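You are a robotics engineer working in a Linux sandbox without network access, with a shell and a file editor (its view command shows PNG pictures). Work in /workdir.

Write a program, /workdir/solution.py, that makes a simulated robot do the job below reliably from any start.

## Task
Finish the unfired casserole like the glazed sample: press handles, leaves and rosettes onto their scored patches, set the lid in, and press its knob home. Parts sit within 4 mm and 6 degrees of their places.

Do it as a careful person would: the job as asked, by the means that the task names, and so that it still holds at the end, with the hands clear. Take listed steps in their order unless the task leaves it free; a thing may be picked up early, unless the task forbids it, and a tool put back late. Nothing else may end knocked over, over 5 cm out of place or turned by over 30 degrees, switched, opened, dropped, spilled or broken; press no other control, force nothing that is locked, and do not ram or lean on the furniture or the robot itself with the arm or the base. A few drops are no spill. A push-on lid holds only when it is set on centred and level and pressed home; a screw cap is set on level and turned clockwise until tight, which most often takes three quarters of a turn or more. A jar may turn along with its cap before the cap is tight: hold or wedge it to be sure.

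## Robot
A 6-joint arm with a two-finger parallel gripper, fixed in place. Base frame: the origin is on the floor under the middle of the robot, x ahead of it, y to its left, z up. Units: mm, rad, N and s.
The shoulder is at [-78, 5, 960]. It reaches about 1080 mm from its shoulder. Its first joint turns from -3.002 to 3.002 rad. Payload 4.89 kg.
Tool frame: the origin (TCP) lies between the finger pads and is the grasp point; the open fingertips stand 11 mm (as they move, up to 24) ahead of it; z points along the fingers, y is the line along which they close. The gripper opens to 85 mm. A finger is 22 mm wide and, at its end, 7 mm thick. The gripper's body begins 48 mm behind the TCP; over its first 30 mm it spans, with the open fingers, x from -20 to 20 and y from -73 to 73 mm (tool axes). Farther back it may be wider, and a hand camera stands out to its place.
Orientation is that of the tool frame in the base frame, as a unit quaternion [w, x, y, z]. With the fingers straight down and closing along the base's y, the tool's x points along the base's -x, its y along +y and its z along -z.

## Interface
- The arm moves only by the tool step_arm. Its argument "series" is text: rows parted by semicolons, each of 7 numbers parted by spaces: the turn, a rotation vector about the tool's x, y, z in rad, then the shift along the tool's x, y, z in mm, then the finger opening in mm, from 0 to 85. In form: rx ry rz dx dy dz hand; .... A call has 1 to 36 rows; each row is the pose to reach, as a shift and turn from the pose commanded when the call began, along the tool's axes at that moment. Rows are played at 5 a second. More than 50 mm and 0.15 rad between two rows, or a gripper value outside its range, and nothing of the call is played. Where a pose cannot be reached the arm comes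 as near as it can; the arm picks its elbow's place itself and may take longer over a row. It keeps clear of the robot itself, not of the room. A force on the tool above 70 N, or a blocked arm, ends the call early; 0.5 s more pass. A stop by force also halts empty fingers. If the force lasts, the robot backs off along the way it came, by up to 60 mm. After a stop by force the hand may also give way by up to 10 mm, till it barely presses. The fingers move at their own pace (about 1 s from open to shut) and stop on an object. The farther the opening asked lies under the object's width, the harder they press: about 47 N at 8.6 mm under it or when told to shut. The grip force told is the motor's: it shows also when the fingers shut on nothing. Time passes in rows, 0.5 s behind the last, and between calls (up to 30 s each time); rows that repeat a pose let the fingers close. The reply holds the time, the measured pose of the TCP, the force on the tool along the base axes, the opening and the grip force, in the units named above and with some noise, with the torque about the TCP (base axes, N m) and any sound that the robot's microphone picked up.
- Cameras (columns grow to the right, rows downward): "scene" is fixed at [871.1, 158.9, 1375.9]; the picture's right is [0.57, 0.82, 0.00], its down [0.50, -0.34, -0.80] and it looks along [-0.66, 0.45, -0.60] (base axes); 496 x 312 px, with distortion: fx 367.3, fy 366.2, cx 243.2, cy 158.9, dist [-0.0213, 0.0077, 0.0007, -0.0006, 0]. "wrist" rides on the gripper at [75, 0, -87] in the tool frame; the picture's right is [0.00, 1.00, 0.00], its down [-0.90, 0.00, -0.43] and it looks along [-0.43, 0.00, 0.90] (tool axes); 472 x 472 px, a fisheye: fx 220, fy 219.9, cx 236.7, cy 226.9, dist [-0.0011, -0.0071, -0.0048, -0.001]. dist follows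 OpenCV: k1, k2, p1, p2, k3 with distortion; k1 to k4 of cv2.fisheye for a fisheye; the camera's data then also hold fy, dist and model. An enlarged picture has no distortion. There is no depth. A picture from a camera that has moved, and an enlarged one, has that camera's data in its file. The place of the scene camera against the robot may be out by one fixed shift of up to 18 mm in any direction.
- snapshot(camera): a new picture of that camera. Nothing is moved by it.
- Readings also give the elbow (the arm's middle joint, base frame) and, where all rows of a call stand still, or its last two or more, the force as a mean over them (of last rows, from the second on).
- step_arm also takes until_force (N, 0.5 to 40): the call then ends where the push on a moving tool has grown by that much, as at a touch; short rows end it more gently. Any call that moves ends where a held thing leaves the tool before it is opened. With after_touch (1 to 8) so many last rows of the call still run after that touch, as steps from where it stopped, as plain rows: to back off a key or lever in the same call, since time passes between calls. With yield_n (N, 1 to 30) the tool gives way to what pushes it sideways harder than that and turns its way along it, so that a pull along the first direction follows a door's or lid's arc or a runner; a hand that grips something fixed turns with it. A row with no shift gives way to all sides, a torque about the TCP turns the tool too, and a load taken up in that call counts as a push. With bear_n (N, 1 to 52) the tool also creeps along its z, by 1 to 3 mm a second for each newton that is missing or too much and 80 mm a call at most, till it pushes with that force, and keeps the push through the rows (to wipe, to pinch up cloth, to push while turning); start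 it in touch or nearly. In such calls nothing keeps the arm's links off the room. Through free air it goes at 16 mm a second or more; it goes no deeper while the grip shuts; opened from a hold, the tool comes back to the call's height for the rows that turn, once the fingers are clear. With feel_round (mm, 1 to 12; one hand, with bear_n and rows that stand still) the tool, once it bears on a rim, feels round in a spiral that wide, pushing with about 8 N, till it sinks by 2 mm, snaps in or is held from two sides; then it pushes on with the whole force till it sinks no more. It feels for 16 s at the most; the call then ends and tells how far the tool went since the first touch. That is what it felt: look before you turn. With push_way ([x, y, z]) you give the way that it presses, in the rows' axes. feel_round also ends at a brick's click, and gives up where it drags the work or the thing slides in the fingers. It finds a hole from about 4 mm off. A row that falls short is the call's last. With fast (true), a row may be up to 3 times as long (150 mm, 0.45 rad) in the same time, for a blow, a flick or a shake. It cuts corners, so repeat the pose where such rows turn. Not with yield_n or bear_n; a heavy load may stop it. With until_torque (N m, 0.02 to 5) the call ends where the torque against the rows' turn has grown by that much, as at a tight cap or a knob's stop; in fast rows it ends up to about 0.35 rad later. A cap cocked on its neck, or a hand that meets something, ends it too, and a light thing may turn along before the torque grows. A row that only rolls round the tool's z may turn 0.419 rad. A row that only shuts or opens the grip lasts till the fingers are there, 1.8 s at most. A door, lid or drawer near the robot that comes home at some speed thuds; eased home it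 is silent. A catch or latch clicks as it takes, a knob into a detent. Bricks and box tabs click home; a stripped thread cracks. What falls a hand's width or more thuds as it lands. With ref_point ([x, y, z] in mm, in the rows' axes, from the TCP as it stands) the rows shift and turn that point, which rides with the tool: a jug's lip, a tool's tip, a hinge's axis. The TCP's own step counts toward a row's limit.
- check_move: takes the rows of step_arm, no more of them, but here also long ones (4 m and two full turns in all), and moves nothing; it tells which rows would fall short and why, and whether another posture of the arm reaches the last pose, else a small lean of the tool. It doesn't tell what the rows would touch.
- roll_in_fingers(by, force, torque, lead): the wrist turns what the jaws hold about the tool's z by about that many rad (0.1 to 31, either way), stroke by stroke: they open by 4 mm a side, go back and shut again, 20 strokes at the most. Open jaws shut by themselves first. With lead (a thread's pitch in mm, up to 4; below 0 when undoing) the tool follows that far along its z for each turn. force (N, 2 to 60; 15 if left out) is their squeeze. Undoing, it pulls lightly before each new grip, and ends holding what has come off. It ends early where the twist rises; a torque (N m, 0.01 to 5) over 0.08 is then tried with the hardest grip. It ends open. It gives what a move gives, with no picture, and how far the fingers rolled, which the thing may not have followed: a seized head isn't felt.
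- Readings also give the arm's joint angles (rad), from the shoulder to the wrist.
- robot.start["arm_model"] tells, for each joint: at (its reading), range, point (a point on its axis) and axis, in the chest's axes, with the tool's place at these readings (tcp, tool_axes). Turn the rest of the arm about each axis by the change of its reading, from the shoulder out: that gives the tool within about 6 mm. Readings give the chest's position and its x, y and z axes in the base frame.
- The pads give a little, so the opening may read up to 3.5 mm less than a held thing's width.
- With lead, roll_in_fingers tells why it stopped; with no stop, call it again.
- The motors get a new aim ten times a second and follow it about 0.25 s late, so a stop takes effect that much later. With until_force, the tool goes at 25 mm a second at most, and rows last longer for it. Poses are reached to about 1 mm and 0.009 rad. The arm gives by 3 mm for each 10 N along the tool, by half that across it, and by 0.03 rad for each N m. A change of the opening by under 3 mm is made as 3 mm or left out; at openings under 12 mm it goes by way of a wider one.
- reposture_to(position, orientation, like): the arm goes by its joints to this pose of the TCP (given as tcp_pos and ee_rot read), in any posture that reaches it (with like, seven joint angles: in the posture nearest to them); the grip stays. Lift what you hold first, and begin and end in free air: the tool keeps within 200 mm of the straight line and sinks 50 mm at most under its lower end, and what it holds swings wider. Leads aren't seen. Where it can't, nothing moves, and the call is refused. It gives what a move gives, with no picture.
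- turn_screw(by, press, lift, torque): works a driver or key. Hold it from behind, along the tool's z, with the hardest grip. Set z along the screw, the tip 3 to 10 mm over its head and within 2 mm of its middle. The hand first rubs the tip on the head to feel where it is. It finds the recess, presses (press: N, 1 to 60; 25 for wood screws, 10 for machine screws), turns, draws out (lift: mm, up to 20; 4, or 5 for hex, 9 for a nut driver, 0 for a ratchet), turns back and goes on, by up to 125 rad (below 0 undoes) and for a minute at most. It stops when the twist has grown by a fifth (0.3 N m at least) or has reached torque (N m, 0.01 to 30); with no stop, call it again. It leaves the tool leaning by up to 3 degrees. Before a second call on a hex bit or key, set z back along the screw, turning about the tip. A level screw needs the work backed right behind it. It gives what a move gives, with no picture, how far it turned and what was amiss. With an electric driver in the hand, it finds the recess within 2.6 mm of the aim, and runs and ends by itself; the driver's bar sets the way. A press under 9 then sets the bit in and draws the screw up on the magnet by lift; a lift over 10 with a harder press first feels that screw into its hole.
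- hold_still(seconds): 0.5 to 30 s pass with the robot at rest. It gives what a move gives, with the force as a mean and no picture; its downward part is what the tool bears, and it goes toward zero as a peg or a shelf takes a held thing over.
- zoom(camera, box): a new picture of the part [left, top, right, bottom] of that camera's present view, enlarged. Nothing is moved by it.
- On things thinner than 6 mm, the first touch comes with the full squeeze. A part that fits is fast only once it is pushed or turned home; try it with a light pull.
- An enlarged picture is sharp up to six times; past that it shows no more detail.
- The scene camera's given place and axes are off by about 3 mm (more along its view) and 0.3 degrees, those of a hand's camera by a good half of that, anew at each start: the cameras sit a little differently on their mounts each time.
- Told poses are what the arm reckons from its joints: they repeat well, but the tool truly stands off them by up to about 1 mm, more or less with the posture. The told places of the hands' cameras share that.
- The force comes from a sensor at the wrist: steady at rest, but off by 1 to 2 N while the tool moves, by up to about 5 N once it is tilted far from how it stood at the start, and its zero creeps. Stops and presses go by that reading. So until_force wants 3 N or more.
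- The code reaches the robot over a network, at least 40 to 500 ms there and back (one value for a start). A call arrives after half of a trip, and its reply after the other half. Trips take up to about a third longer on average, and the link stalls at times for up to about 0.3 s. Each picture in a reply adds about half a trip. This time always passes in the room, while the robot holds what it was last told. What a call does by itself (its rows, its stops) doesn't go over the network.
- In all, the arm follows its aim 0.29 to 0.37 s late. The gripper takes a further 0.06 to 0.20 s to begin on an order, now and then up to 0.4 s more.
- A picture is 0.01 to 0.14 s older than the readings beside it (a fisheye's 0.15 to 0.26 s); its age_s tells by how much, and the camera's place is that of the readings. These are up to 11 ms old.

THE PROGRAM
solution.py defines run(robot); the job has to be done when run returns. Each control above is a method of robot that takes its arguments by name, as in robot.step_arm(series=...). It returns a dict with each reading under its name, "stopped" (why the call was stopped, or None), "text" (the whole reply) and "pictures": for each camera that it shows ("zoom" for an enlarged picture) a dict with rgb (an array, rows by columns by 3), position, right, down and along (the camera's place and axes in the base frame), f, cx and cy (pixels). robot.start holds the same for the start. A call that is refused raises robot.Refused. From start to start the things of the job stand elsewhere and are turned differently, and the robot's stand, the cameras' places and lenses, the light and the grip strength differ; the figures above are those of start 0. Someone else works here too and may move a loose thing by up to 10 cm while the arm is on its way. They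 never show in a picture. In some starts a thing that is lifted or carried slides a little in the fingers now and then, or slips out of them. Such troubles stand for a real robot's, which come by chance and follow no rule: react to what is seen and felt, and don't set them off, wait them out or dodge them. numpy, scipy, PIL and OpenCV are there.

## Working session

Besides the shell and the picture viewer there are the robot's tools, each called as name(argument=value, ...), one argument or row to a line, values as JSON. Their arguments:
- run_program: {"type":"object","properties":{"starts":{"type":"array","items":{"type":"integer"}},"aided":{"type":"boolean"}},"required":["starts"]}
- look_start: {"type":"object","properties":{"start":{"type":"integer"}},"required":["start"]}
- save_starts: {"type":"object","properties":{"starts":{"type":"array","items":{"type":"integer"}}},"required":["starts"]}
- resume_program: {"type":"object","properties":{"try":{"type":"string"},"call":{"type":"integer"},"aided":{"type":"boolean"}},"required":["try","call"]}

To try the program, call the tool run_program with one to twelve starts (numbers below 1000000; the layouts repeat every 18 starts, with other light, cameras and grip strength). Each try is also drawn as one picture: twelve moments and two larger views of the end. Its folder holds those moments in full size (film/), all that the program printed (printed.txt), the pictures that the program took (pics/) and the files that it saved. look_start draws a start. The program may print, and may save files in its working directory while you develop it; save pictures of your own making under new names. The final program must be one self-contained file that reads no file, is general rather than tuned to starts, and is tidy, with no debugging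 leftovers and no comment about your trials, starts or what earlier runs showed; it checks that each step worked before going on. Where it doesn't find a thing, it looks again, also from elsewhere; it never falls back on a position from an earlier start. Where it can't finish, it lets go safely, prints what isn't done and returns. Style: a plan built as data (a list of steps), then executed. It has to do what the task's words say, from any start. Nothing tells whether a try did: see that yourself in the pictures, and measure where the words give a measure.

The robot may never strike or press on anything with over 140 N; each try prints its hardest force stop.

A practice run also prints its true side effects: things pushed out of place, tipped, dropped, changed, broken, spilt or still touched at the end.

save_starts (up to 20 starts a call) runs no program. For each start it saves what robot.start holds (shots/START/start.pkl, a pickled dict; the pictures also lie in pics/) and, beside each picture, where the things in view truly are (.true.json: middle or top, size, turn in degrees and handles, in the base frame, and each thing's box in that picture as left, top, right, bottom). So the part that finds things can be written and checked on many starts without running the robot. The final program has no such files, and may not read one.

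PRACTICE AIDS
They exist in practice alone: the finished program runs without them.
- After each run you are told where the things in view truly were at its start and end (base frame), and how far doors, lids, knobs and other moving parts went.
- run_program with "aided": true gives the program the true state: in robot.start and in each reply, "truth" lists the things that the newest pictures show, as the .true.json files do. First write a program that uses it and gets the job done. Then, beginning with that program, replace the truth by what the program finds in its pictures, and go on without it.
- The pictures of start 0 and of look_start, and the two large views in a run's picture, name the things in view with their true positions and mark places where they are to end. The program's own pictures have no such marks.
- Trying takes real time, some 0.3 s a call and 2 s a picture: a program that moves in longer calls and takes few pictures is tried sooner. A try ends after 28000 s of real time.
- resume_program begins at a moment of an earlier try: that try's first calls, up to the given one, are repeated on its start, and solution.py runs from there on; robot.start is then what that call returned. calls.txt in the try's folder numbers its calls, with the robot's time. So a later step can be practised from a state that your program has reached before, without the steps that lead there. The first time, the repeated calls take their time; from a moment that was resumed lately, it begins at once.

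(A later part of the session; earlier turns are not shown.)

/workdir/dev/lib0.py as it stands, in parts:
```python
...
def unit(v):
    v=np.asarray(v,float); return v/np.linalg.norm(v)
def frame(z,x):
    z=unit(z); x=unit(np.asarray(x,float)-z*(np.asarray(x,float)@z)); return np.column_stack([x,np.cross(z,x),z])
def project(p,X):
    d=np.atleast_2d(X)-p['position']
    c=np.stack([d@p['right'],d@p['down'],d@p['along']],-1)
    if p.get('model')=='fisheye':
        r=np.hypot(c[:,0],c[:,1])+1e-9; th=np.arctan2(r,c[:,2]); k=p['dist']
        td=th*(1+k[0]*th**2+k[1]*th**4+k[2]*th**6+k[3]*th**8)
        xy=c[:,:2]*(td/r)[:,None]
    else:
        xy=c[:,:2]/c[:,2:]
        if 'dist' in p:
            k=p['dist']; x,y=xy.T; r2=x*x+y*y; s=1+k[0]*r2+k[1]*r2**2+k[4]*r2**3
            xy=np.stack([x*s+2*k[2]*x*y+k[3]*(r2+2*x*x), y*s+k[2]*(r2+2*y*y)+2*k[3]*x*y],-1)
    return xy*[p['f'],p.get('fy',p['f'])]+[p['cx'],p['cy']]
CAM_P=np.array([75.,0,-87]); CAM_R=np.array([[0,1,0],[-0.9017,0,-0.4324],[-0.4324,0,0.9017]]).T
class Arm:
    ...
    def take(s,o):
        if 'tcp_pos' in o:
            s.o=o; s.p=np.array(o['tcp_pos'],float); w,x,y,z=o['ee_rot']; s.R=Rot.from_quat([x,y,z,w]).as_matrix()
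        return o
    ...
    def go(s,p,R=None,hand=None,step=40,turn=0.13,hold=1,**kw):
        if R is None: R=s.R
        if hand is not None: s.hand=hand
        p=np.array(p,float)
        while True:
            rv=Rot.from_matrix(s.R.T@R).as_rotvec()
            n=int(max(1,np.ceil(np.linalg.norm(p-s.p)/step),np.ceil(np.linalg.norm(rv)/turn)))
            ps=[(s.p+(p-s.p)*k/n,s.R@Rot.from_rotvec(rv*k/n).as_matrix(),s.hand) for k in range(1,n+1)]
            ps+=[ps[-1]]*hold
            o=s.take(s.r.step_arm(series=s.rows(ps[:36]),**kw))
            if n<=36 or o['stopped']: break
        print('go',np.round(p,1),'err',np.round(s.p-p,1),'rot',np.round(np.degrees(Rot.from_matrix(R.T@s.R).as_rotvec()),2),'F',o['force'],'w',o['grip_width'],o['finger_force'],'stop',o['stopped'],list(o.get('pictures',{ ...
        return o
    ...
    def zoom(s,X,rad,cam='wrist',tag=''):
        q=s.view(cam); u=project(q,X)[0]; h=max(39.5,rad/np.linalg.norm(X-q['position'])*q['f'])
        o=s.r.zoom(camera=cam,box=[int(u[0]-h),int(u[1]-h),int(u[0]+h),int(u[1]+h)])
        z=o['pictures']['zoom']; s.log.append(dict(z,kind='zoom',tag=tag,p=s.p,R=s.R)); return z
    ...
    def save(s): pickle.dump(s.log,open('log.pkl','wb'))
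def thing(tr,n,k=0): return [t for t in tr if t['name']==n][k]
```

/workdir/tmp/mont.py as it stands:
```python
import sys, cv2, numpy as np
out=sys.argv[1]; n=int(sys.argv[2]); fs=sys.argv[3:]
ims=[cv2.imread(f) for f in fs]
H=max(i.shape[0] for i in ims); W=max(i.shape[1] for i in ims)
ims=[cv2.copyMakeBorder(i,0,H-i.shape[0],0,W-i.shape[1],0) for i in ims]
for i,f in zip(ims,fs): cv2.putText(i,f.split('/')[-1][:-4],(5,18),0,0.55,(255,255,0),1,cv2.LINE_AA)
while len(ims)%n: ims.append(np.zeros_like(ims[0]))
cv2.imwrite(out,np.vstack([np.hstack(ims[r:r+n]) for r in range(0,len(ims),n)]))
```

View /workdir/runs/006_start8/film.png

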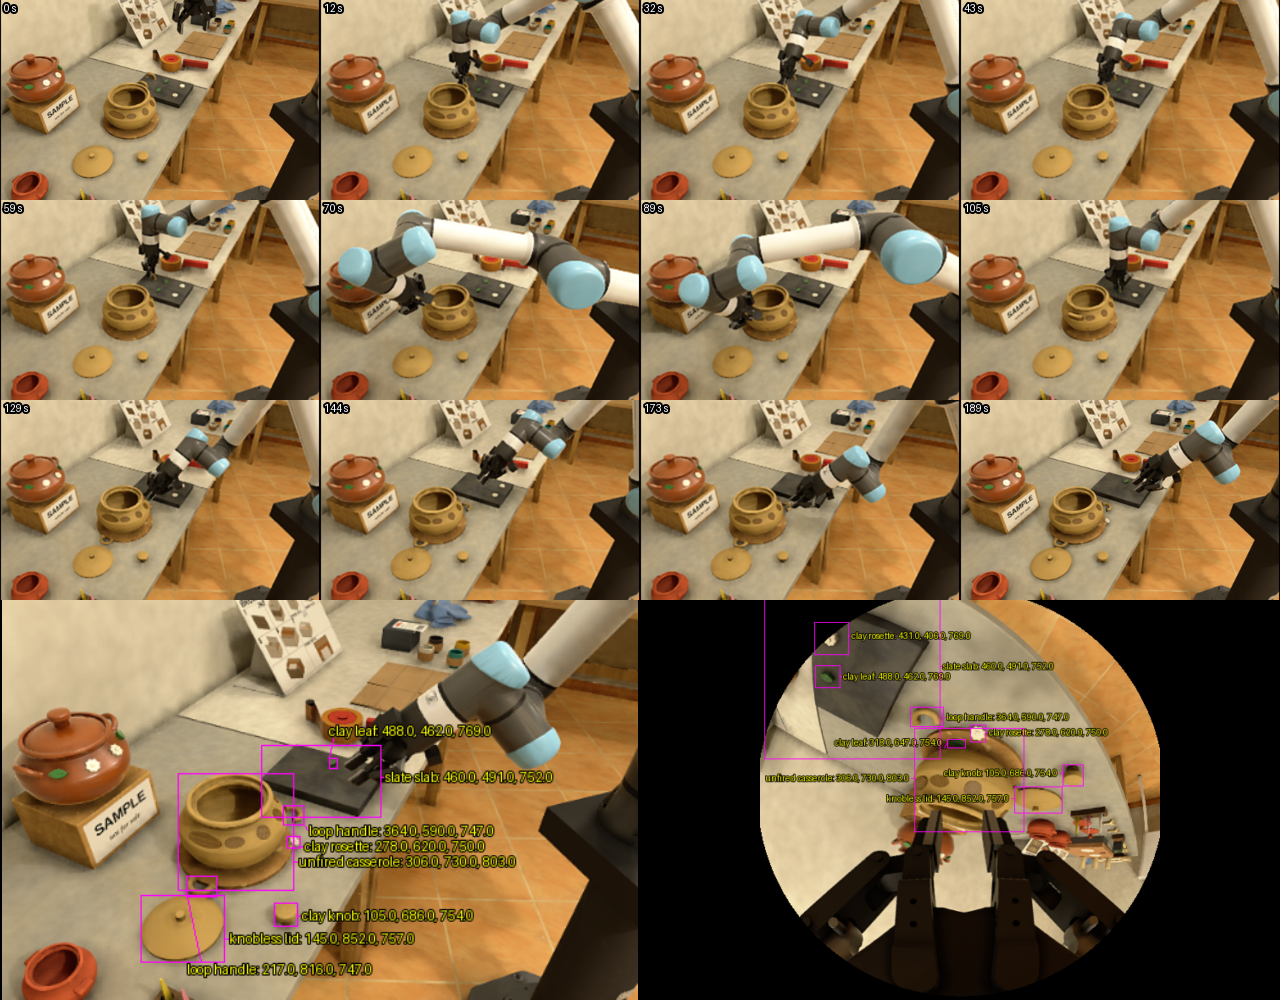

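```bash
cd /workdir; grep -n "bear 30" runs/006_start8/printed.txt | head -1 | cut -c200-700; sed -e 's/wrist_torque/T/; s/tcp_pos/p/; s/grip_width/w/; s/finger_force/ff/; s/ | force: [^|]*| mean/ | mean/; s/| stops so far[^|]*//' runs/006_start8/printed.txt | grep -v "'tilt': 0" | cut -c1-190 | sed -n '68,92p'; python3 tmp/mont.py tmp/a.png 4 runs/006_start8/pics/*zoom*.png
```

```text
| stops so far: 1, the hardest at 84 N | stopped in row 3: the force on the tool passed its limit at 84 N (the readings are from after the stop); the commanded pose is now the measured one
go [332.9 562.1 859.7] err [-1.1 -0.3 -0.6] rot [0. 0. 0.] F [-0.3, -1.3, 1.3] w 16.8 17.3 stop None []
go [332.9 562.1 859.7] err [0.2 0.3 0.6] rot [0. 0. 0.] F [-0.7, -0.8, 1.2] w 16.8 18.2 stop None []
    TRUE {'centre': [330.0, 577.0, 845.0], 'size': [32.0, 17.0, 8.0], 'yaw': 9.0, 'tilt': 45, 'foot_top_z': [836.0, 854.0]}
go [330.7 576.  845.6] err [ 0.1 -1.2  1.1] rot [0. 0. 0.] F [0.0, -1.4, 1.0] w 16.8 17.5 stop stopped in row 22: the force on the tool changed by as much as was asked; the commanded pose no
touch -6.327667809196491 t: 120.6 | p: [330.8, 574.8, 846.7] | force: [0.0, -1.4, 1.0] | T: [0.02, -0.09, -0.09] | w: 16.8 | ff: 17.5 | stopped in row 22: the force on the tool changed by as
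bear 5 -7.0 t: 123.4 | p: [331.1, 575.3, 846.2] | mean force: [-0.34, -3.06, 2.65] | T: [0.0, -0.1, -0.08] | w: 16.8 | ff: 17.3 
bear 10 -9.25 t: 126.2 | p: [329.8, 576.9, 844.8] | mean force: [0.1, -5.66, 5.75] | T: [-0.02, 0.01, -0.02] | w: 16.8 | ff: 17.7 
bear 20 -22.89 t: 129.0 | p: [329.1, 586.9, 835.5] | mean force: [0.33, -6.92, 8.72] | T: [-0.13, -0.11, -0.09] | w: 16.8 | ff: 18.2 
bear 30 -49.74 t: 131.8 | p: [325.3, 604.6, 815.6] | mean force: [0.62, -8.43, 9.62] | T: [-0.04, -0.05, -0.01] | w: 16.8 | ff: 17.4 
    TRUE {'centre': [322.0, 619.0, 801.0], 'size': [32.0, 17.0, 8.0], 'yaw': 10.0, 'tilt': 46, 'foot_top_z': [792.0, 810.0]}
bear 1 -49.19 t: 134.5 | p: [325.8, 604.9, 816.6] | mean force: [-0.35, -1.26, 1.88] | T: [-0.07, -0.14, -0.12] | w: 16.8 | ff: 17.6 
pull -47.29 t: 136.1 | p: [326.4, 603.4, 817.7] | mean force: [-0.47, -1.22, 0.96] | T: [0.04, -0.13, -0.14] | w: 16.8 | ff: 18.0 
pull -46.18 t: 137.7 | p: [326.3, 602.7, 818.6] | mean force: [-0.33, -1.56, 1.19] | T: [0.04, -0.12, -0.14] | w: 16.8 | ff: 17.6 
t: 141.4 | p: [326.0, 603.7, 817.2] | mean force: [0.33, -2.43, 2.06] | T: [0.03, -0.05, -0.08] | w: 22.8 | ff: 0.0 
go [338.2 528.6 893.7] err [ 0.3  0.6 -0.6] rot [0. 0. 0.] F [-0.2, -0.5, 1.0] w 22.8 0.0 stop None []
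    TRUE {'centre': [318.0, 647.0, 754.0], 'size': [32.0, 17.0, 8.0], 'yaw': -7.0, 'tilt': 180, 'foot_top_z': [750.0, 758.0]}
go [343.7 493.6 929. ] err [-0.2 -0.1 -0. ] rot [0. 0. 0.] F [0.0, -0.5, 0.9] w 22.8 0.0 stop None []
===== clay rosette 243
go [343.5 493.5 960. ] err [0.1 0.1 0.8] rot [0. 0. 0.] F [-0.1, -0.3, 1.8] w 22.8 0.0 stop None []
go [375. 463. 960.] err [0.1 0.  0.1] rot [-0.13  0.09 -0.06] F [0.1, 0.9, -1.3] w 42.0 0.0 stop None []
go [375.  463.  820.8] err [ 0.2 -0.8 -0.5] rot [0. 0. 0.] F [1.0, 1.2, -1.0] w 42.0 0.1 stop None []
go [375.  463.  790.8] err [0.2 0.1 0.2] rot [0. 0. 0.] F [-0.4, 0.7, -0.6] w 42.0 0.0 stop None []
go [375.  463.  790.8] err [0.2 0.1 0.2] rot [0. 0. 0.] F [-0.4, 0.7, -0.4] w 42.0 0.0 stop None []
t: 157.0 | p: [375.2, 463.1, 791.0] | mean force: [-0.32, 0.52, -0.34] | T: [-0.06, -0.08, 0.0] | w: 24.0 | ff: 18.3 
go [375.  463.  820.8] err [-0.3  0.4 -0.1] rot [0. 0. 0.] F [0.4, 1.3, -1.3] w 24.0 18.9 stop None []
```

View /workdir/tmp/a.png

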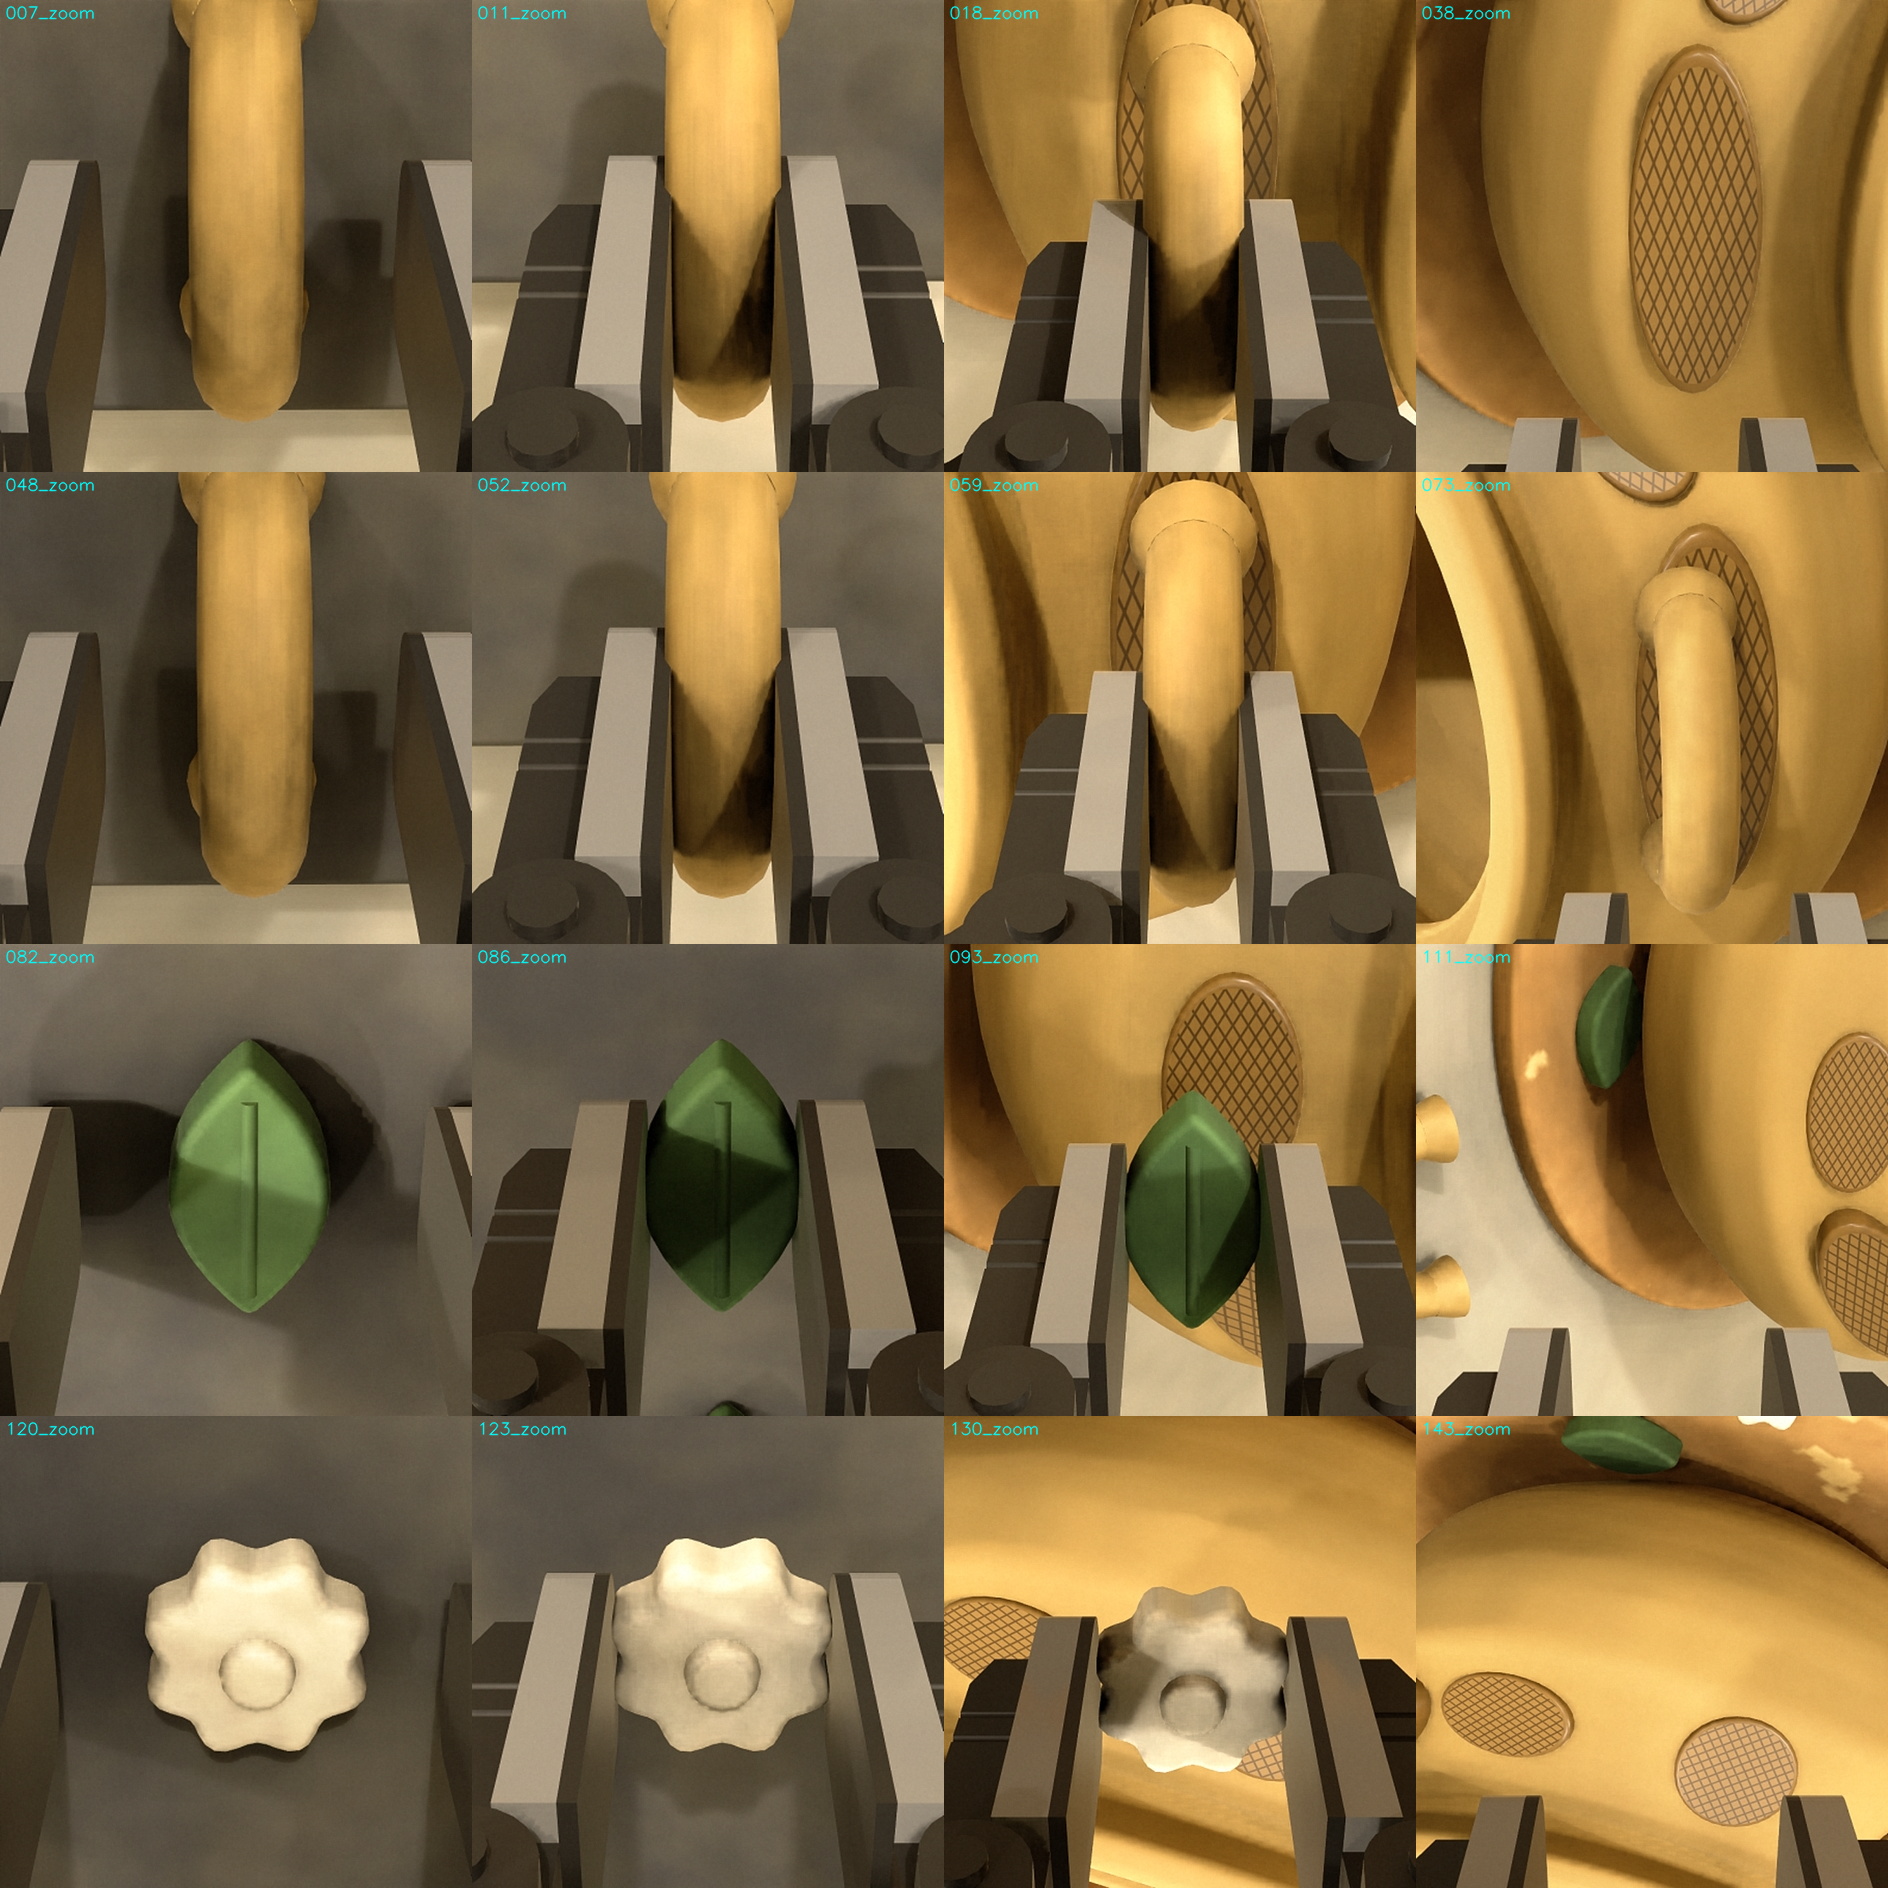

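```bash
cd /workdir; cat > tmp/fing.py <<'EOF'
import sys; sys.path.insert(0,'dev')
from lib0 import *
L=pickle.load(open('runs/006_start8/log.pkl','rb'))
Z=[q for q in L if q['kind']=='zoom']
def toolcam(q):
    A=np.column_stack([q['right'],q['down'],q['along']]); R=A@CAM_R.T
    print('cam in tool',np.round(q['R'].T@(q['position']-q['p']),2), np.round(np.degrees(Rot.from_matrix(q['R'].T@R).as_rotvec()),2), q['f'],q['cx'],q['cy'])
    return dict(q,position=CAM_P,right=CAM_R[:,0],down=CAM_R[:,1],along=CAM_R[:,2])
out=[]
for k in (0,1,8,9,12,13):
    q=toolcam(Z[k]); s=10
    Y,Zz=np.meshgrid(np.arange(-32,32,1/s),np.arange(32,-22,-1/s))
    X=np.stack([Y*0+11,Y,Zz],-1).reshape(-1,3)
    im=cv2.remap(q['rgb'],project(q,X).astype(np.float32).reshape(*Y.shape,2),None,cv2.INTER_CUBIC)[:,:,::-1].copy()
    ov=im.copy()
    for y in range(-30,31,5): cv2.line(ov,((y+32)*s,0),((y+32)*s,999),(255,0,0)); cv2.putText(ov,str(y),((y+32)*s,12),0,0.4,(0,0,255))
    for z in range(-20,31,5): cv2.line(ov,(0,(32-z)*s),(999,(32-z)*s),(255,0,0)); cv2.putText(ov,str(z),(0,(32-z)*s),0,0.4,(0,0,255))
    out.append(cv2.addWeighted(im,.6,ov,.4,0))
cv2.imwrite('tmp/a.png',np.vstack([np.hstack(out[:2]),np.hstack(out[2:4])]))
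EOF
python3 tmp/fing.py
```

```text
cam in tool [ 76.06   1.18 -88.47] [0.15 0.15 0.01] 1185.4 236.9 43.7
cam in tool [ 75.99   0.97 -88.37] [0.16 0.14 0.02] 1185.4 236.9 43.7
cam in tool [ 76.3    0.78 -88.24] [0.02 0.05 0.01] 1185.4 236.9 43.7
cam in tool [ 75.87   0.78 -88.04] [0.02 0.06 0.03] 1185.4 236.9 43.7
cam in tool [ 75.95   1.02 -88.18] [0.07 0.1  0.15] 1185.4 236.9 43.7
cam in tool [ 76.17   1.   -87.98] [0.08 0.1  0.14] 1185.4 236.9 43.7
```

View /workdir/tmp/a.png

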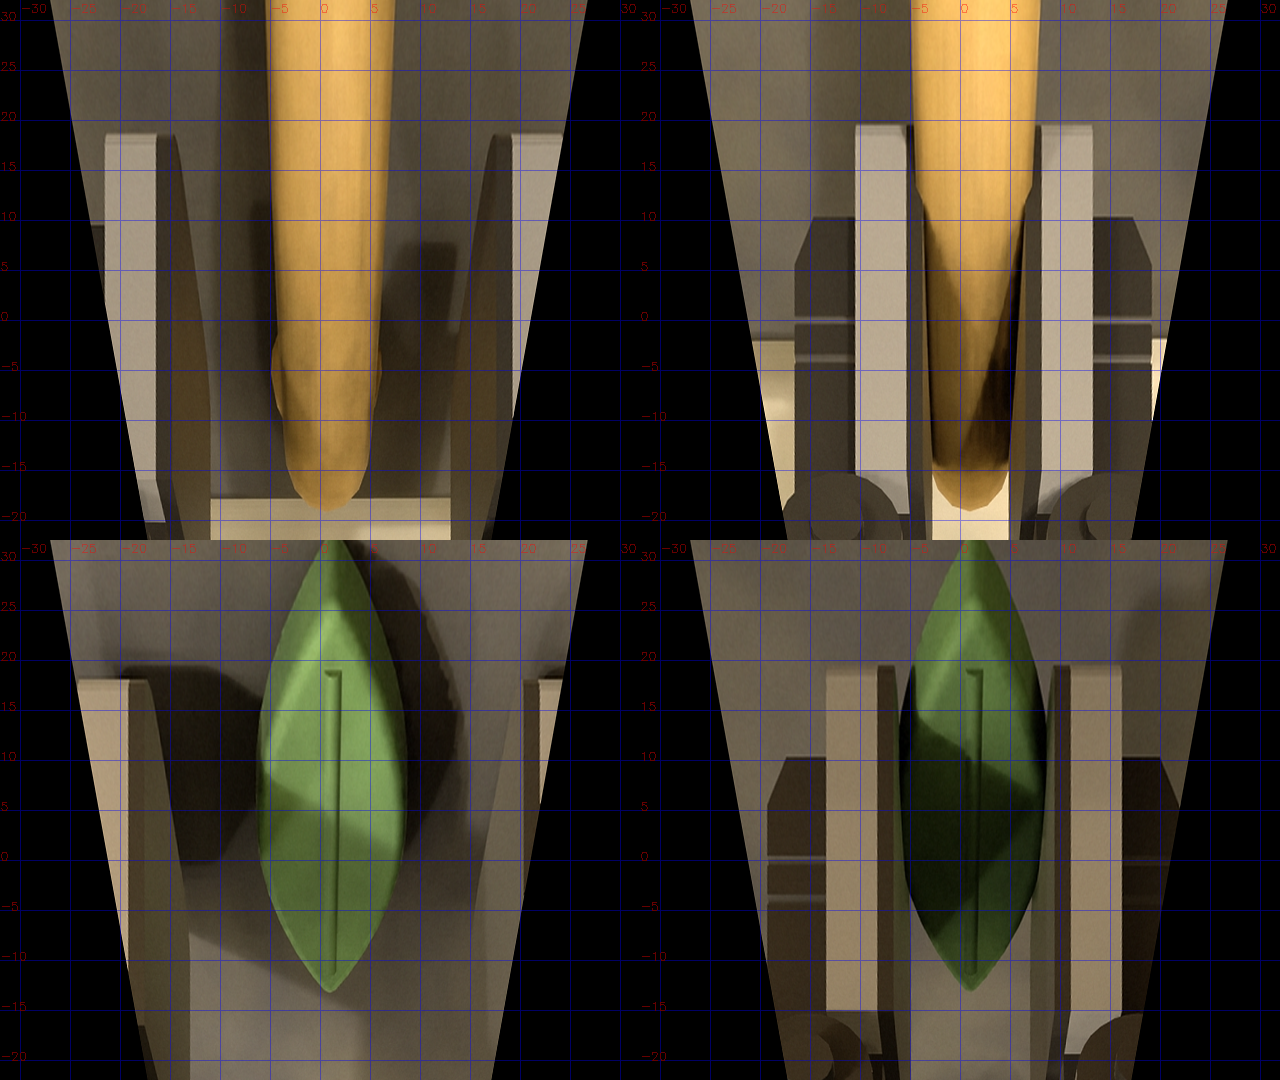

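```bash
cd /workdir; cat > dev/e4.py <<'EOF'
E=lambda az: np.array([np.cos(np.radians(az)),np.sin(np.radians(az)),0])
Zu=np.array([0,0,1.])
def extra(o): return ' | '.join(l for l in o['text'].split('\n') if not l.startswith(('chest','elbow','joint','ee_rot','t:','tcp','force','mean','wrist','grip','finger')))[:150]
def run(robot):
    a=Arm(robot); tr=robot.start['truth']
    c=np.array(thing(tr,'unfired casserole')['centre'],float); c[2]=0
    def tru(name):
        o=robot.snapshot(camera='wrist')
        for t in o['truth']:
            if t['name'] in (name,'unfired casserole') and t['centre'][2]>790: print('    TRUE',{k:v for k,v in t.items() if k not in('box','name','size')})
    def still(n,hand,**kw):
        o=a.take(robot.step_arm(series=';'.join([f'0 0 0 0 0 0 {hand}']*n),**kw)); return o
    for name,k,az,h,w,xaz,F in (('clay leaf',0,279,26.3,17,180,(2,4,6,8,10)),('loop handle',0,315,38,12,180,(2,4,6,8,10))):
        print('=====',name,az)
        t=thing(tr,name,k); P=np.array(t['centre'],float); P[2]=765+h
        R=frame(-Zu,E(t['yaw']+xaz))
        a.go([*a.p[:2],960]); a.go([*P[:2],960],R,hand=w+20); a.go(P+[0,0,30]); a.go(P,step=10)
        a.hand=w-4; still(6,a.hand)
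        a.go(P+[0,0,30],step=15)
        n=unit(E(az)+Zu); Q=c+E(az)*87.6+Zu*833
        tg=E(az+90); tg=tg*np.sign(tg@R[:,0])
        R2=frame(-n,tg)
        a.go([*P[:2],900]); a.go(Q+n*(h+50),R2); a.go(Q+n*(h+6),step=20)
        o=still(6,a.hand); f0=np.array(o['mean force'])
        def rep(tag,o): print(tag,'t',o['t'],'pos',np.round(R2.T@(a.p-Q-n*h),1),'F',np.round(R2.T@(np.array(o.get('mean force',o['force']))-f0),1),o['grip_width'],extra(o))
        tru(name)
        for f in F:
            o=a.go(Q+n*(h-3),step=0.5,until_force=2); rep('touch',o)
            o=still(15,a.hand,bear_n=f); rep(f'bear {f}',o)
            o=still(5,a.hand); rep(f'  held',o)
            for i in range(5):
                o=a.take(robot.step_arm(series=';'.join([f'0 0 0 0 0 -1.2 {a.hand}']*4))); rep('  pull',o)
                if (np.array(o['mean force'])-f0)@n<-2: break
            else:
                tru(name); continue
            print('STUCK'); tru(name); break
        o=a.take(robot.step_arm(series=';'.join([f'0 0 0 0 0 1.2 {a.hand}']*4))); rep('  back',o)
        a.hand=w+6; rep('open',still(5,a.hand))
        a.go(Q+n*(h+50),step=15); a.zoom(Q,40,tag='after'); tru(name)
    a.save()
EOF
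cat dev/lib0.py dev/e4.py > solution.py
```

```text
(no output)
```

run_program(
  starts=[8],
  aided=true,
)

```text
start 8: the program ran to its end; ended at 222 s after 122 calls; force stops 0; side effects: cas handle0 is still touched; picture: runs/007_start8/film.png
truly, at the start (base frame, mm): loop handle middle [489.0, 575.0, 780.0], turned 44.0 degrees; loop handle middle [545.0, 518.0, 780.0], turned 44.0 degrees; clay leaf middle [432.0, 519.0, 769.0], turned -46.0 degrees; clay leaf middle [488.0, 462.0, 769.0], turned -46.0 degrees; clay rosette middle [375.0, 463.0, 769.0], turned -46.0 degrees; clay rosette middle [431.0, 406.0, 769.0], turned -46.0 degrees; knobless lid middle [152.0, 845.0, 757.0], turned -50.0 degrees; clay knob middle [105.0, 686.0, 754.0], turned -137.0 degrees; slate slab middle [460.0, 491.0, 752.0], turned -46.0 degrees; unfired casserole middle [315.0, 675.0, 803.0], turned -45.0 degrees
truly, at the end (base frame, mm): loop handle middle [414.0, 577.0, 873.0], turned 42.0 degrees; loop handle middle [545.0, 518.0, 780.0], turned 44.0 degrees; clay leaf middle [334.0, 554.0, 744.0], turned 4.0 degrees; clay leaf middle [488.0, 462.0, 769.0], turned -46.0 degrees; clay rosette middle [375.0, 463.0, 769.0], turned -46.0 degrees; clay rosette middle [431.0, 406.0, 769.0], turned -46.0 degrees; knobless lid middle [152.0, 845.0, 757.0], turned -50.0 degrees; clay knob middle [105.0, 686.0, 754.0], turned -137.0 degrees; slate slab middle [460.0, 491.0, 752.0], turned -46.0 degrees; unfired casserole middle [314.0, 684.0, 803.0], turned -45.0 degrees; red tape gun middle [633.0, 342.0, 769.0], turned 55.0 degrees; glazed sample middle [456.0, 986.0, 929.0], turned -45.0 degrees; sample plinth middle [456.0, 986.0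, 795.0], turned -45.0 degrees
-0.7 -4. ] 10.8 
  pull t 175.9 pos [ 0.6 -0.3  9.4] F [-0.3 -0.7 -0.6] 10.8 
  pull t 177.6 pos [ 0.1 -0.3  8. ] F [ 0.2 -0.8  0.4] 10.8 
  pull t 179.2 pos [-0.6 -0.2  6.4] F [-0.1 -0.8  0.2] 10.8 
  pull t 180.8 pos [0.4 0.  5.5] F [ 0.3 -0.9  0.3] 10.8 
  pull t 182.4 pos [-0.1 -0.6  5. ] F [ 0.3 -0.9  0.7] 10.8 
    TRUE {'centre': [384.0, 605.0, 842.0], 'yaw': 45.0, 'tilt': 46, 'foot_top_z': [825.0, 859.0]}
    TRUE {'centre': [314.0, 684.0, 803.0], 'yaw': -45.0, 'tilt': 0, 'foot_top_z': [740.0, 866.0]}
go [394.4 595.6 857.7] err [-0.  -0.4  0.8] rot [0. 0. 0.] F [-0.5, -0.3, 0.4] w 10.8 18.2 stop None []
touch t 184.7 pos [0.3 0.4 2.3] F [ 0.1 -0.6 -0.1] 10.8 
bear 8 t 188.5 pos [ 0.1  0.5 11.7] F [ 1.4 -0.2 -5.8] 10.8 
  held t 190.3 pos [ 0.1  0.5 12.4] F [ 1.4 -0.1 -5.6] 10.8 
  pull t 191.9 pos [ 0.4  0.5 12.4] F [-0.2 -0.1 -0.9] 10.8 
  pull t 193.6 pos [-0.   0.5 11.2] F [ 0.2 -0.6  0.2] 10.8 
  pull t 195.2 pos [ 0.4 -0.4 10. ] F [ 0.7 -0.9 -0.1] 10.8 
  pull t 196.8 pos [0.1 0.2 8.8] F [ 0.3 -0.8  0.3] 10.8 
  pull t 198.4 pos [0.5 0.2 7.6] F [-0.2 -0.9  0.4] 10.8 
    TRUE {'centre': [383.0, 605.0, 843.0], 'yaw': 45.0, 'tilt': 46, 'foot_top_z': [825.0, 860.0]}
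    TRUE {'centre': [313.0, 685.0, 803.0], 'yaw': -45.0, 'tilt': 0, 'foot_top_z': [740.0, 866.0]}
go [394.4 595.6 857.7] err [-0.2 -0.1 -0.3] rot [0. 0. 0.] F [-1.0, -0.3, -0.2] w 10.8 18.2 stop None []
touch t 201.7 pos [ 0.2 -0.2  3.3] F [ 0.4 -0.7  0.6] 10.8 
bear 10 t 205.5 pos [-0.4  0.6 15.9] F [ 1.4  1.  -6.9] 10.8 
  held t 207.3 pos [-0.3  0.3 16.4] F [ 0.6  1.  -6.8] 10.8 
  pull t 208.9 pos [-0.1  0.1 16.7] F [-0.  -0.3 -4. ] 10.8 
  pull t 210.5 pos [-0.1  0.1 16.7] F [ 0.2 -0.6 -0.8] 10.8 
  pull t 212.2 pos [-0.6 -0.2 15.3] F [-0.1 -0.5  0.2] 10.8 
  pull t 213.8 pos [-0.3 -0.2 14.1] F [-0.1 -0.5  0.2] 10.8 
  pull t 215.4 pos [-0.8  0.  12.9] F [-0.2 -0.3  0.5] 10.8 
    TRUE {'centre': [383.0, 606.0, 842.0], 'yaw': 45.0, 'tilt': 46, 'foot_top_z': [825.0, 860.0]}
    TRUE {'centre': [314.0, 684.0, 803.0], 'yaw': -45.0, 'tilt': 0, 'foot_top_z': [740.0, 866.0]}
  back t 217.2 pos [-0.1 -0.4 14.2] F [-0.3 -0.5  0.5] 10.8 
open t 219.5 pos [-0.1 -0.4 14.1] F [-0.3 -0.5  0.4] 18.0 
go [420.9 569.1 895.2] err [-0.1  0.7 -0.1] rot [0. 0. 0.] F [-0.4, 0.1, 0.1] w 18.0 0.2 stop None []
    TRUE {'centre': [414.0, 577.0, 873.0], 'yaw': 42.0, 'tilt': 53, 'foot_top_z': [856.0, 891.0]}
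    TRUE {'centre': [314.0, 684.0, 803.0], 'yaw': -45.0, 'tilt': 0, 'foot_top_z': [740.0, 866.0]}
```

```bash
cd /workdir; grep -v "^go" $(ls -d runs/*_start8 | tail -1)/printed.txt | cut -c1-170
```

```text
===== clay leaf 279
    TRUE {'centre': [330.0, 582.0, 839.0], 'yaw': 9.0, 'tilt': 45, 'foot_top_z': [830.0, 848.0]}
    TRUE {'centre': [315.0, 675.0, 803.0], 'yaw': -45.0, 'tilt': 0, 'foot_top_z': [740.0, 866.0]}
touch t 23.0 pos [ 0.4 -0.3 -0. ] F [-1.2  0.8 -0.3] 16.8 stopped in row 12: the force on the tool changed by as much as was asked; the commanded pose now lies on the row
bear 2 t 26.8 pos [ 0.4 -0.3 -0. ] F [-1.1  0.8  0.1] 16.8 
  held t 28.6 pos [ 0.4 -0.3 -0. ] F [-1.1  0.8  0.1] 16.8 
  pull t 30.2 pos [ 0.4 -0.3 -0. ] F [-1.1  0.8  0.1] 16.8 
  pull t 31.8 pos [-0.1 -0.5 -1.8] F [-0.6  0.2  0.3] 16.8 
  pull t 33.5 pos [ 0.3 -0.4 -3.1] F [-0.7  0.2  0.6] 16.8 
  pull t 35.1 pos [ 0.3  0.3 -3.8] F [-0.6  0.5  0.4] 16.8 
  pull t 36.7 pos [-0.2 -0.4 -5.6] F [-0.3 -0.2  0.3] 16.8 
    TRUE {'centre': [330.0, 582.0, 839.0], 'yaw': 9.0, 'tilt': 45, 'foot_top_z': [830.0, 848.0]}
    TRUE {'centre': [315.0, 675.0, 803.0], 'yaw': -45.0, 'tilt': 0, 'foot_top_z': [740.0, 866.0]}
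touch t 40.6 pos [ 0.2 -0.2 -0.1] F [ 0.6  0.5 -0. ] 16.8 stopped in row 15: the force on the tool changed by as much as was asked; the commanded pose now lies on the row
bear 4 t 44.4 pos [ 0.  -0.4  0.3] F [ 0.6 -1.  -1.9] 16.8 
  held t 46.2 pos [-0.3 -0.4  0.5] F [ 0.7 -2.3 -2. ] 16.8 
  pull t 47.8 pos [-0.3 -0.4  0.5] F [-0.4 -2.5  1.4] 16.8 
  pull t 49.5 pos [ 0.1  0.1 -0.9] F [ 0.1 -0.1  0.2] 16.8 
  pull t 51.1 pos [ 0.5  0.4 -2.4] F [-0.1  0.2  0.3] 16.8 
  pull t 52.7 pos [ 0.   0.1 -3.7] F [-0.   0.1  0.3] 16.8 
  pull t 54.4 pos [ 0.8  0.1 -5.1] F [-0.4  0.2  0.1] 16.8 
    TRUE {'centre': [329.0, 581.0, 840.0], 'yaw': 9.0, 'tilt': 46, 'foot_top_z': [831.0, 849.0]}
    TRUE {'centre': [315.0, 675.0, 803.0], 'yaw': -45.0, 'tilt': 0, 'foot_top_z': [740.0, 866.0]}
touch t 58.3 pos [-0.3  0.1  0.5] F [-0.5  0.1 -0. ] 16.8 stopped in row 15: the force on the tool changed by as much as was asked; the commanded pose now lies on the row
bear 6 t 62.1 pos [-0.2  0.1  0.5] F [-0.9 -0.9 -4.2] 16.8 
  held t 63.9 pos [-0.2  0.1  0.5] F [-0.9 -1.  -4.5] 16.8 
  pull t 65.5 pos [-0.2  0.1  0.5] F [-0.5  0.5 -0.4] 16.8 
  pull t 67.1 pos [ 0.2  0.1 -0.8] F [-0.4  0.1  0.1] 16.8 
  pull t 68.8 pos [-0.1 -0.1 -1.8] F [-0.5 -0.3  0.4] 16.8 
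  pull t 70.4 pos [ 0.3 -0.1 -3.3] F [-0.3 -0.4 -0. ] 16.8 
  pull t 72.0 pos [-0.6  0.5 -4.3] F [-0.3 -0.   0.3] 16.8 
    TRUE {'centre': [330.0, 582.0, 839.0], 'yaw': 9.0, 'tilt': 46, 'foot_top_z': [831.0, 848.0]}
    TRUE {'centre': [315.0, 675.0, 803.0], 'yaw': -45.0, 'tilt': 0, 'foot_top_z': [740.0, 866.0]}
touch t 75.6 pos [ 0.5 -0.5  0.6] F [-0.8  0.5 -0.1] 16.8 stopped in row 13: the force on the tool changed by as much as was asked; the commanded pose now lies on the row
bear 8 t 79.4 pos [ 0.3 -0.4  1.2] F [-0.4 -0.7 -5.6] 16.8 
  held t 81.2 pos [ 0.2 -0.4  1.9] F [-0.2 -0.6 -6.3] 16.8 
  pull t 82.8 pos [ 1.  -0.1  1.9] F [-1.   0.4 -1.1] 16.8 
  pull t 84.4 pos [ 0.1 -0.5  1.5] F [-0.1  1.   0.2] 16.8 
  pull t 86.0 pos [ 0.4 -0.5  0.4] F [-0.2  0.7  0.5] 16.8 
  pull t 87.7 pos [ 0.2 -0.3 -1.5] F [-0.6  0.9  0.2] 16.8 
  pull t 89.3 pos [-0.1  0.2 -2.1] F [-0.7  0.7  0.3] 16.8 
    TRUE {'centre': [329.0, 583.0, 839.0], 'yaw': 9.0, 'tilt': 46, 'foot_top_z': [830.0, 847.0]}
    TRUE {'centre': [316.0, 675.0, 803.0], 'yaw': -45.0, 'tilt': 0, 'foot_top_z': [740.0, 866.0]}
touch t 92.7 pos [ 0.7 -0.5  1.9] F [-0.6 -0.4  0. ] 16.8 stopped in row 12: the force on the tool changed by as much as was asked; the commanded pose now lies on the row
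bear 10 t 96.5 pos [ 0.  -0.4  7.5] F [ 0.5 -0.1 -5.4] 16.8 
  held t 98.3 pos [ 0.1 -0.4  8.3] F [ 0.8 -0.6 -3.7] 16.8 
  pull t 100.0 pos [ 0.1 -0.4  8.4] F [-0.1 -0.3 -0.2] 16.8 
  pull t 101.6 pos [ 0.7 -0.1  7.3] F [-0.5 -0.2  0.4] 16.8 
  pull t 103.2 pos [ 0.  -0.1  5.5] F [-0.1  0.4  0.6] 16.8 
  pull t 104.8 pos [ 0.8 -0.6  4.5] F [-0.5  0.2  0.5] 16.8 
  pull t 106.4 pos [0.  0.2 3.3] F [-0.6  0.1  0.6] 16.8 
    TRUE {'centre': [329.0, 586.0, 835.0], 'yaw': 9.0, 'tilt': 46, 'foot_top_z': [826.0, 844.0]}
    TRUE {'centre': [315.0, 685.0, 803.0], 'yaw': -45.0, 'tilt': 0, 'foot_top_z': [740.0, 866.0]}
  back t 108.3 pos [-0.3 -0.6  4. ] F [-0.2  0.1 -0.3] 16.8 
open t 110.3 pos [ 0.5 -0.3  4.4] F [-0.7  0.6 -0.4] 22.8 
    TRUE {'centre': [315.0, 685.0, 803.0], 'yaw': -45.0, 'tilt': 0, 'foot_top_z': [740.0, 866.0]}
===== loop handle 315
    TRUE {'centre': [387.0, 603.0, 847.0], 'yaw': 45.0, 'tilt': 45, 'foot_top_z': [830.0, 865.0]}
    TRUE {'centre': [315.0, 685.0, 803.0], 'yaw': -45.0, 'tilt': 0, 'foot_top_z': [740.0, 866.0]}
touch t 136.9 pos [-0.  -0.7  2.8] F [-0.2 -1.1  0.1] 11.3 
bear 2 t 140.7 pos [ 0.3 -0.8  5.3] F [ 0.8 -2.  -1.6] 11.3 
  held t 142.5 pos [ 0.1 -0.8  5.7] F [ 1.8 -1.5 -2.9] 11.3 
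  pull t 144.2 pos [ 0.1 -0.1  5. ] F [ 0.  -0.9  0.9] 11.3 
  pull t 145.8 pos [-0.3 -0.2  3.5] F [ 0.6 -0.3  0.7] 11.3 
  pull t 147.4 pos [ 0.1 -0.3  2.7] F [ 0.2 -0.6  0.3] 11.3 
  pull t 149.0 pos [-0.1 -0.3  1.2] F [-0.3 -0.4  0.5] 11.3 
  pull t 150.6 pos [ 0.3 -0.6  0.1] F [ 0.2 -0.6  0.7] 11.3 
    TRUE {'centre': [385.0, 604.0, 844.0], 'yaw': 45.0, 'tilt': 46, 'foot_top_z': [826.0, 861.0]}
    TRUE {'centre': [315.0, 684.0, 803.0], 'yaw': -45.0, 'tilt': 0, 'foot_top_z': [740.0, 866.0]}
touch t 153.1 pos [0.4 0.6 2.6] F [ 0.2 -1.3  0.5] 11.3 
bear 4 t 156.9 pos [-0.4 -0.1  6.3] F [ 1.2 -1.5 -3.3] 11.3 
  held t 158.7 pos [-0.4 -0.3  6.6] F [ 1.2 -1.8 -2.9] 11.3 
  pull t 160.3 pos [-0.5  0.6  6.2] F [ 0.5 -0.7  0.1] 11.3 
  pull t 162.0 pos [0.1 0.2 4.9] F [ 0.2 -0.3  0. ] 11.3 
  pull t 163.6 pos [-0.5  0.2  3.6] F [ 0.4 -0.4  0.3] 11.3 
  pull t 165.2 pos [-0.1 -0.3  2.4] F [ 0.1 -0.5  0.4] 11.3 
  pull t 166.8 pos [-0.3  0.6  1.7] F [ 0.1 -0.9  0.7] 11.3 
    TRUE {'centre': [384.0, 605.0, 844.0], 'yaw': 45.0, 'tilt': 46, 'foot_top_z': [827.0, 861.0]}
    TRUE {'centre': [315.0, 684.0, 803.0], 'yaw': -45.0, 'tilt': 0, 'foot_top_z': [740.0, 866.0]}
touch t 168.7 pos [-0.1 -0.1  2.5] F [ 0.3 -0.9  0.5] 11.3 
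bear 6 t 172.5 pos [ 0.1 -0.2  8.8] F [ 1.1 -1.1 -4.8] 11.3 
  held t 174.3 pos [ 0.6 -0.2  9.3] F [-0.  -0.7 -4. ] 10.8 
  pull t 175.9 pos [ 0.6 -0.3  9.4] F [-0.3 -0.7 -0.6] 10.8 
  pull t 177.6 pos [ 0.1 -0.3  8. ] F [ 0.2 -0.8  0.4] 10.8 
  pull t 179.2 pos [-0.6 -0.2  6.4] F [-0.1 -0.8  0.2] 10.8 
  pull t 180.8 pos [0.4 0.  5.5] F [ 0.3 -0.9  0.3] 10.8 
  pull t 182.4 pos [-0.1 -0.6  5. ] F [ 0.3 -0.9  0.7] 10.8 
    TRUE {'centre': [384.0, 605.0, 842.0], 'yaw': 45.0, 'tilt': 46, 'foot_top_z': [825.0, 859.0]}
    TRUE {'centre': [314.0, 684.0, 803.0], 'yaw': -45.0, 'tilt': 0, 'foot_top_z': [740.0, 866.0]}
touch t 184.7 pos [0.3 0.4 2.3] F [ 0.1 -0.6 -0.1] 10.8 
bear 8 t 188.5 pos [ 0.1  0.5 11.7] F [ 1.4 -0.2 -5.8] 10.8 
  held t 190.3 pos [ 0.1  0.5 12.4] F [ 1.4 -0.1 -5.6] 10.8 
  pull t 191.9 pos [ 0.4  0.5 12.4] F [-0.2 -0.1 -0.9] 10.8 
  pull t 193.6 pos [-0.   0.5 11.2] F [ 0.2 -0.6  0.2] 10.8 
  pull t 195.2 pos [ 0.4 -0.4 10. ] F [ 0.7 -0.9 -0.1] 10.8 
  pull t 196.8 pos [0.1 0.2 8.8] F [ 0.3 -0.8  0.3] 10.8 
  pull t 198.4 pos [0.5 0.2 7.6] F [-0.2 -0.9  0.4] 10.8 
    TRUE {'centre': [383.0, 605.0, 843.0], 'yaw': 45.0, 'tilt': 46, 'foot_top_z': [825.0, 860.0]}
    TRUE {'centre': [313.0, 685.0, 803.0], 'yaw': -45.0, 'tilt': 0, 'foot_top_z': [740.0, 866.0]}
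touch t 201.7 pos [ 0.2 -0.2  3.3] F [ 0.4 -0.7  0.6] 10.8 
bear 10 t 205.5 pos [-0.4  0.6 15.9] F [ 1.4  1.  -6.9] 10.8 
  held t 207.3 pos [-0.3  0.3 16.4] F [ 0.6  1.  -6.8] 10.8 
  pull t 208.9 pos [-0.1  0.1 16.7] F [-0.  -0.3 -4. ] 10.8 
  pull t 210.5 pos [-0.1  0.1 16.7] F [ 0.2 -0.6 -0.8] 10.8 
  pull t 212.2 pos [-0.6 -0.2 15.3] F [-0.1 -0.5  0.2] 10.8 
  pull t 213.8 pos [-0.3 -0.2 14.1] F [-0.1 -0.5  0.2] 10.8 
  pull t 215.4 pos [-0.8  0.  12.9] F [-0.2 -0.3  0.5] 10.8 
    TRUE {'centre': [383.0, 606.0, 842.0], 'yaw': 45.0, 'tilt': 46, 'foot_top_z': [825.0, 860.0]}
    TRUE {'centre': [314.0, 684.0, 803.0], 'yaw': -45.0, 'tilt': 0, 'foot_top_z': [740.0, 866.0]}
  back t 217.2 pos [-0.1 -0.4 14.2] F [-0.3 -0.5  0.5] 10.8 
open t 219.5 pos [-0.1 -0.4 14.1] F [-0.3 -0.5  0.4] 18.0 
    TRUE {'centre': [414.0, 577.0, 873.0], 'yaw': 42.0, 'tilt': 53, 'foot_top_z': [856.0, 891.0]}
    TRUE {'centre': [314.0, 684.0, 803.0], 'yaw': -45.0, 'tilt': 0, 'foot_top_z': [740.0, 866.0]}
```

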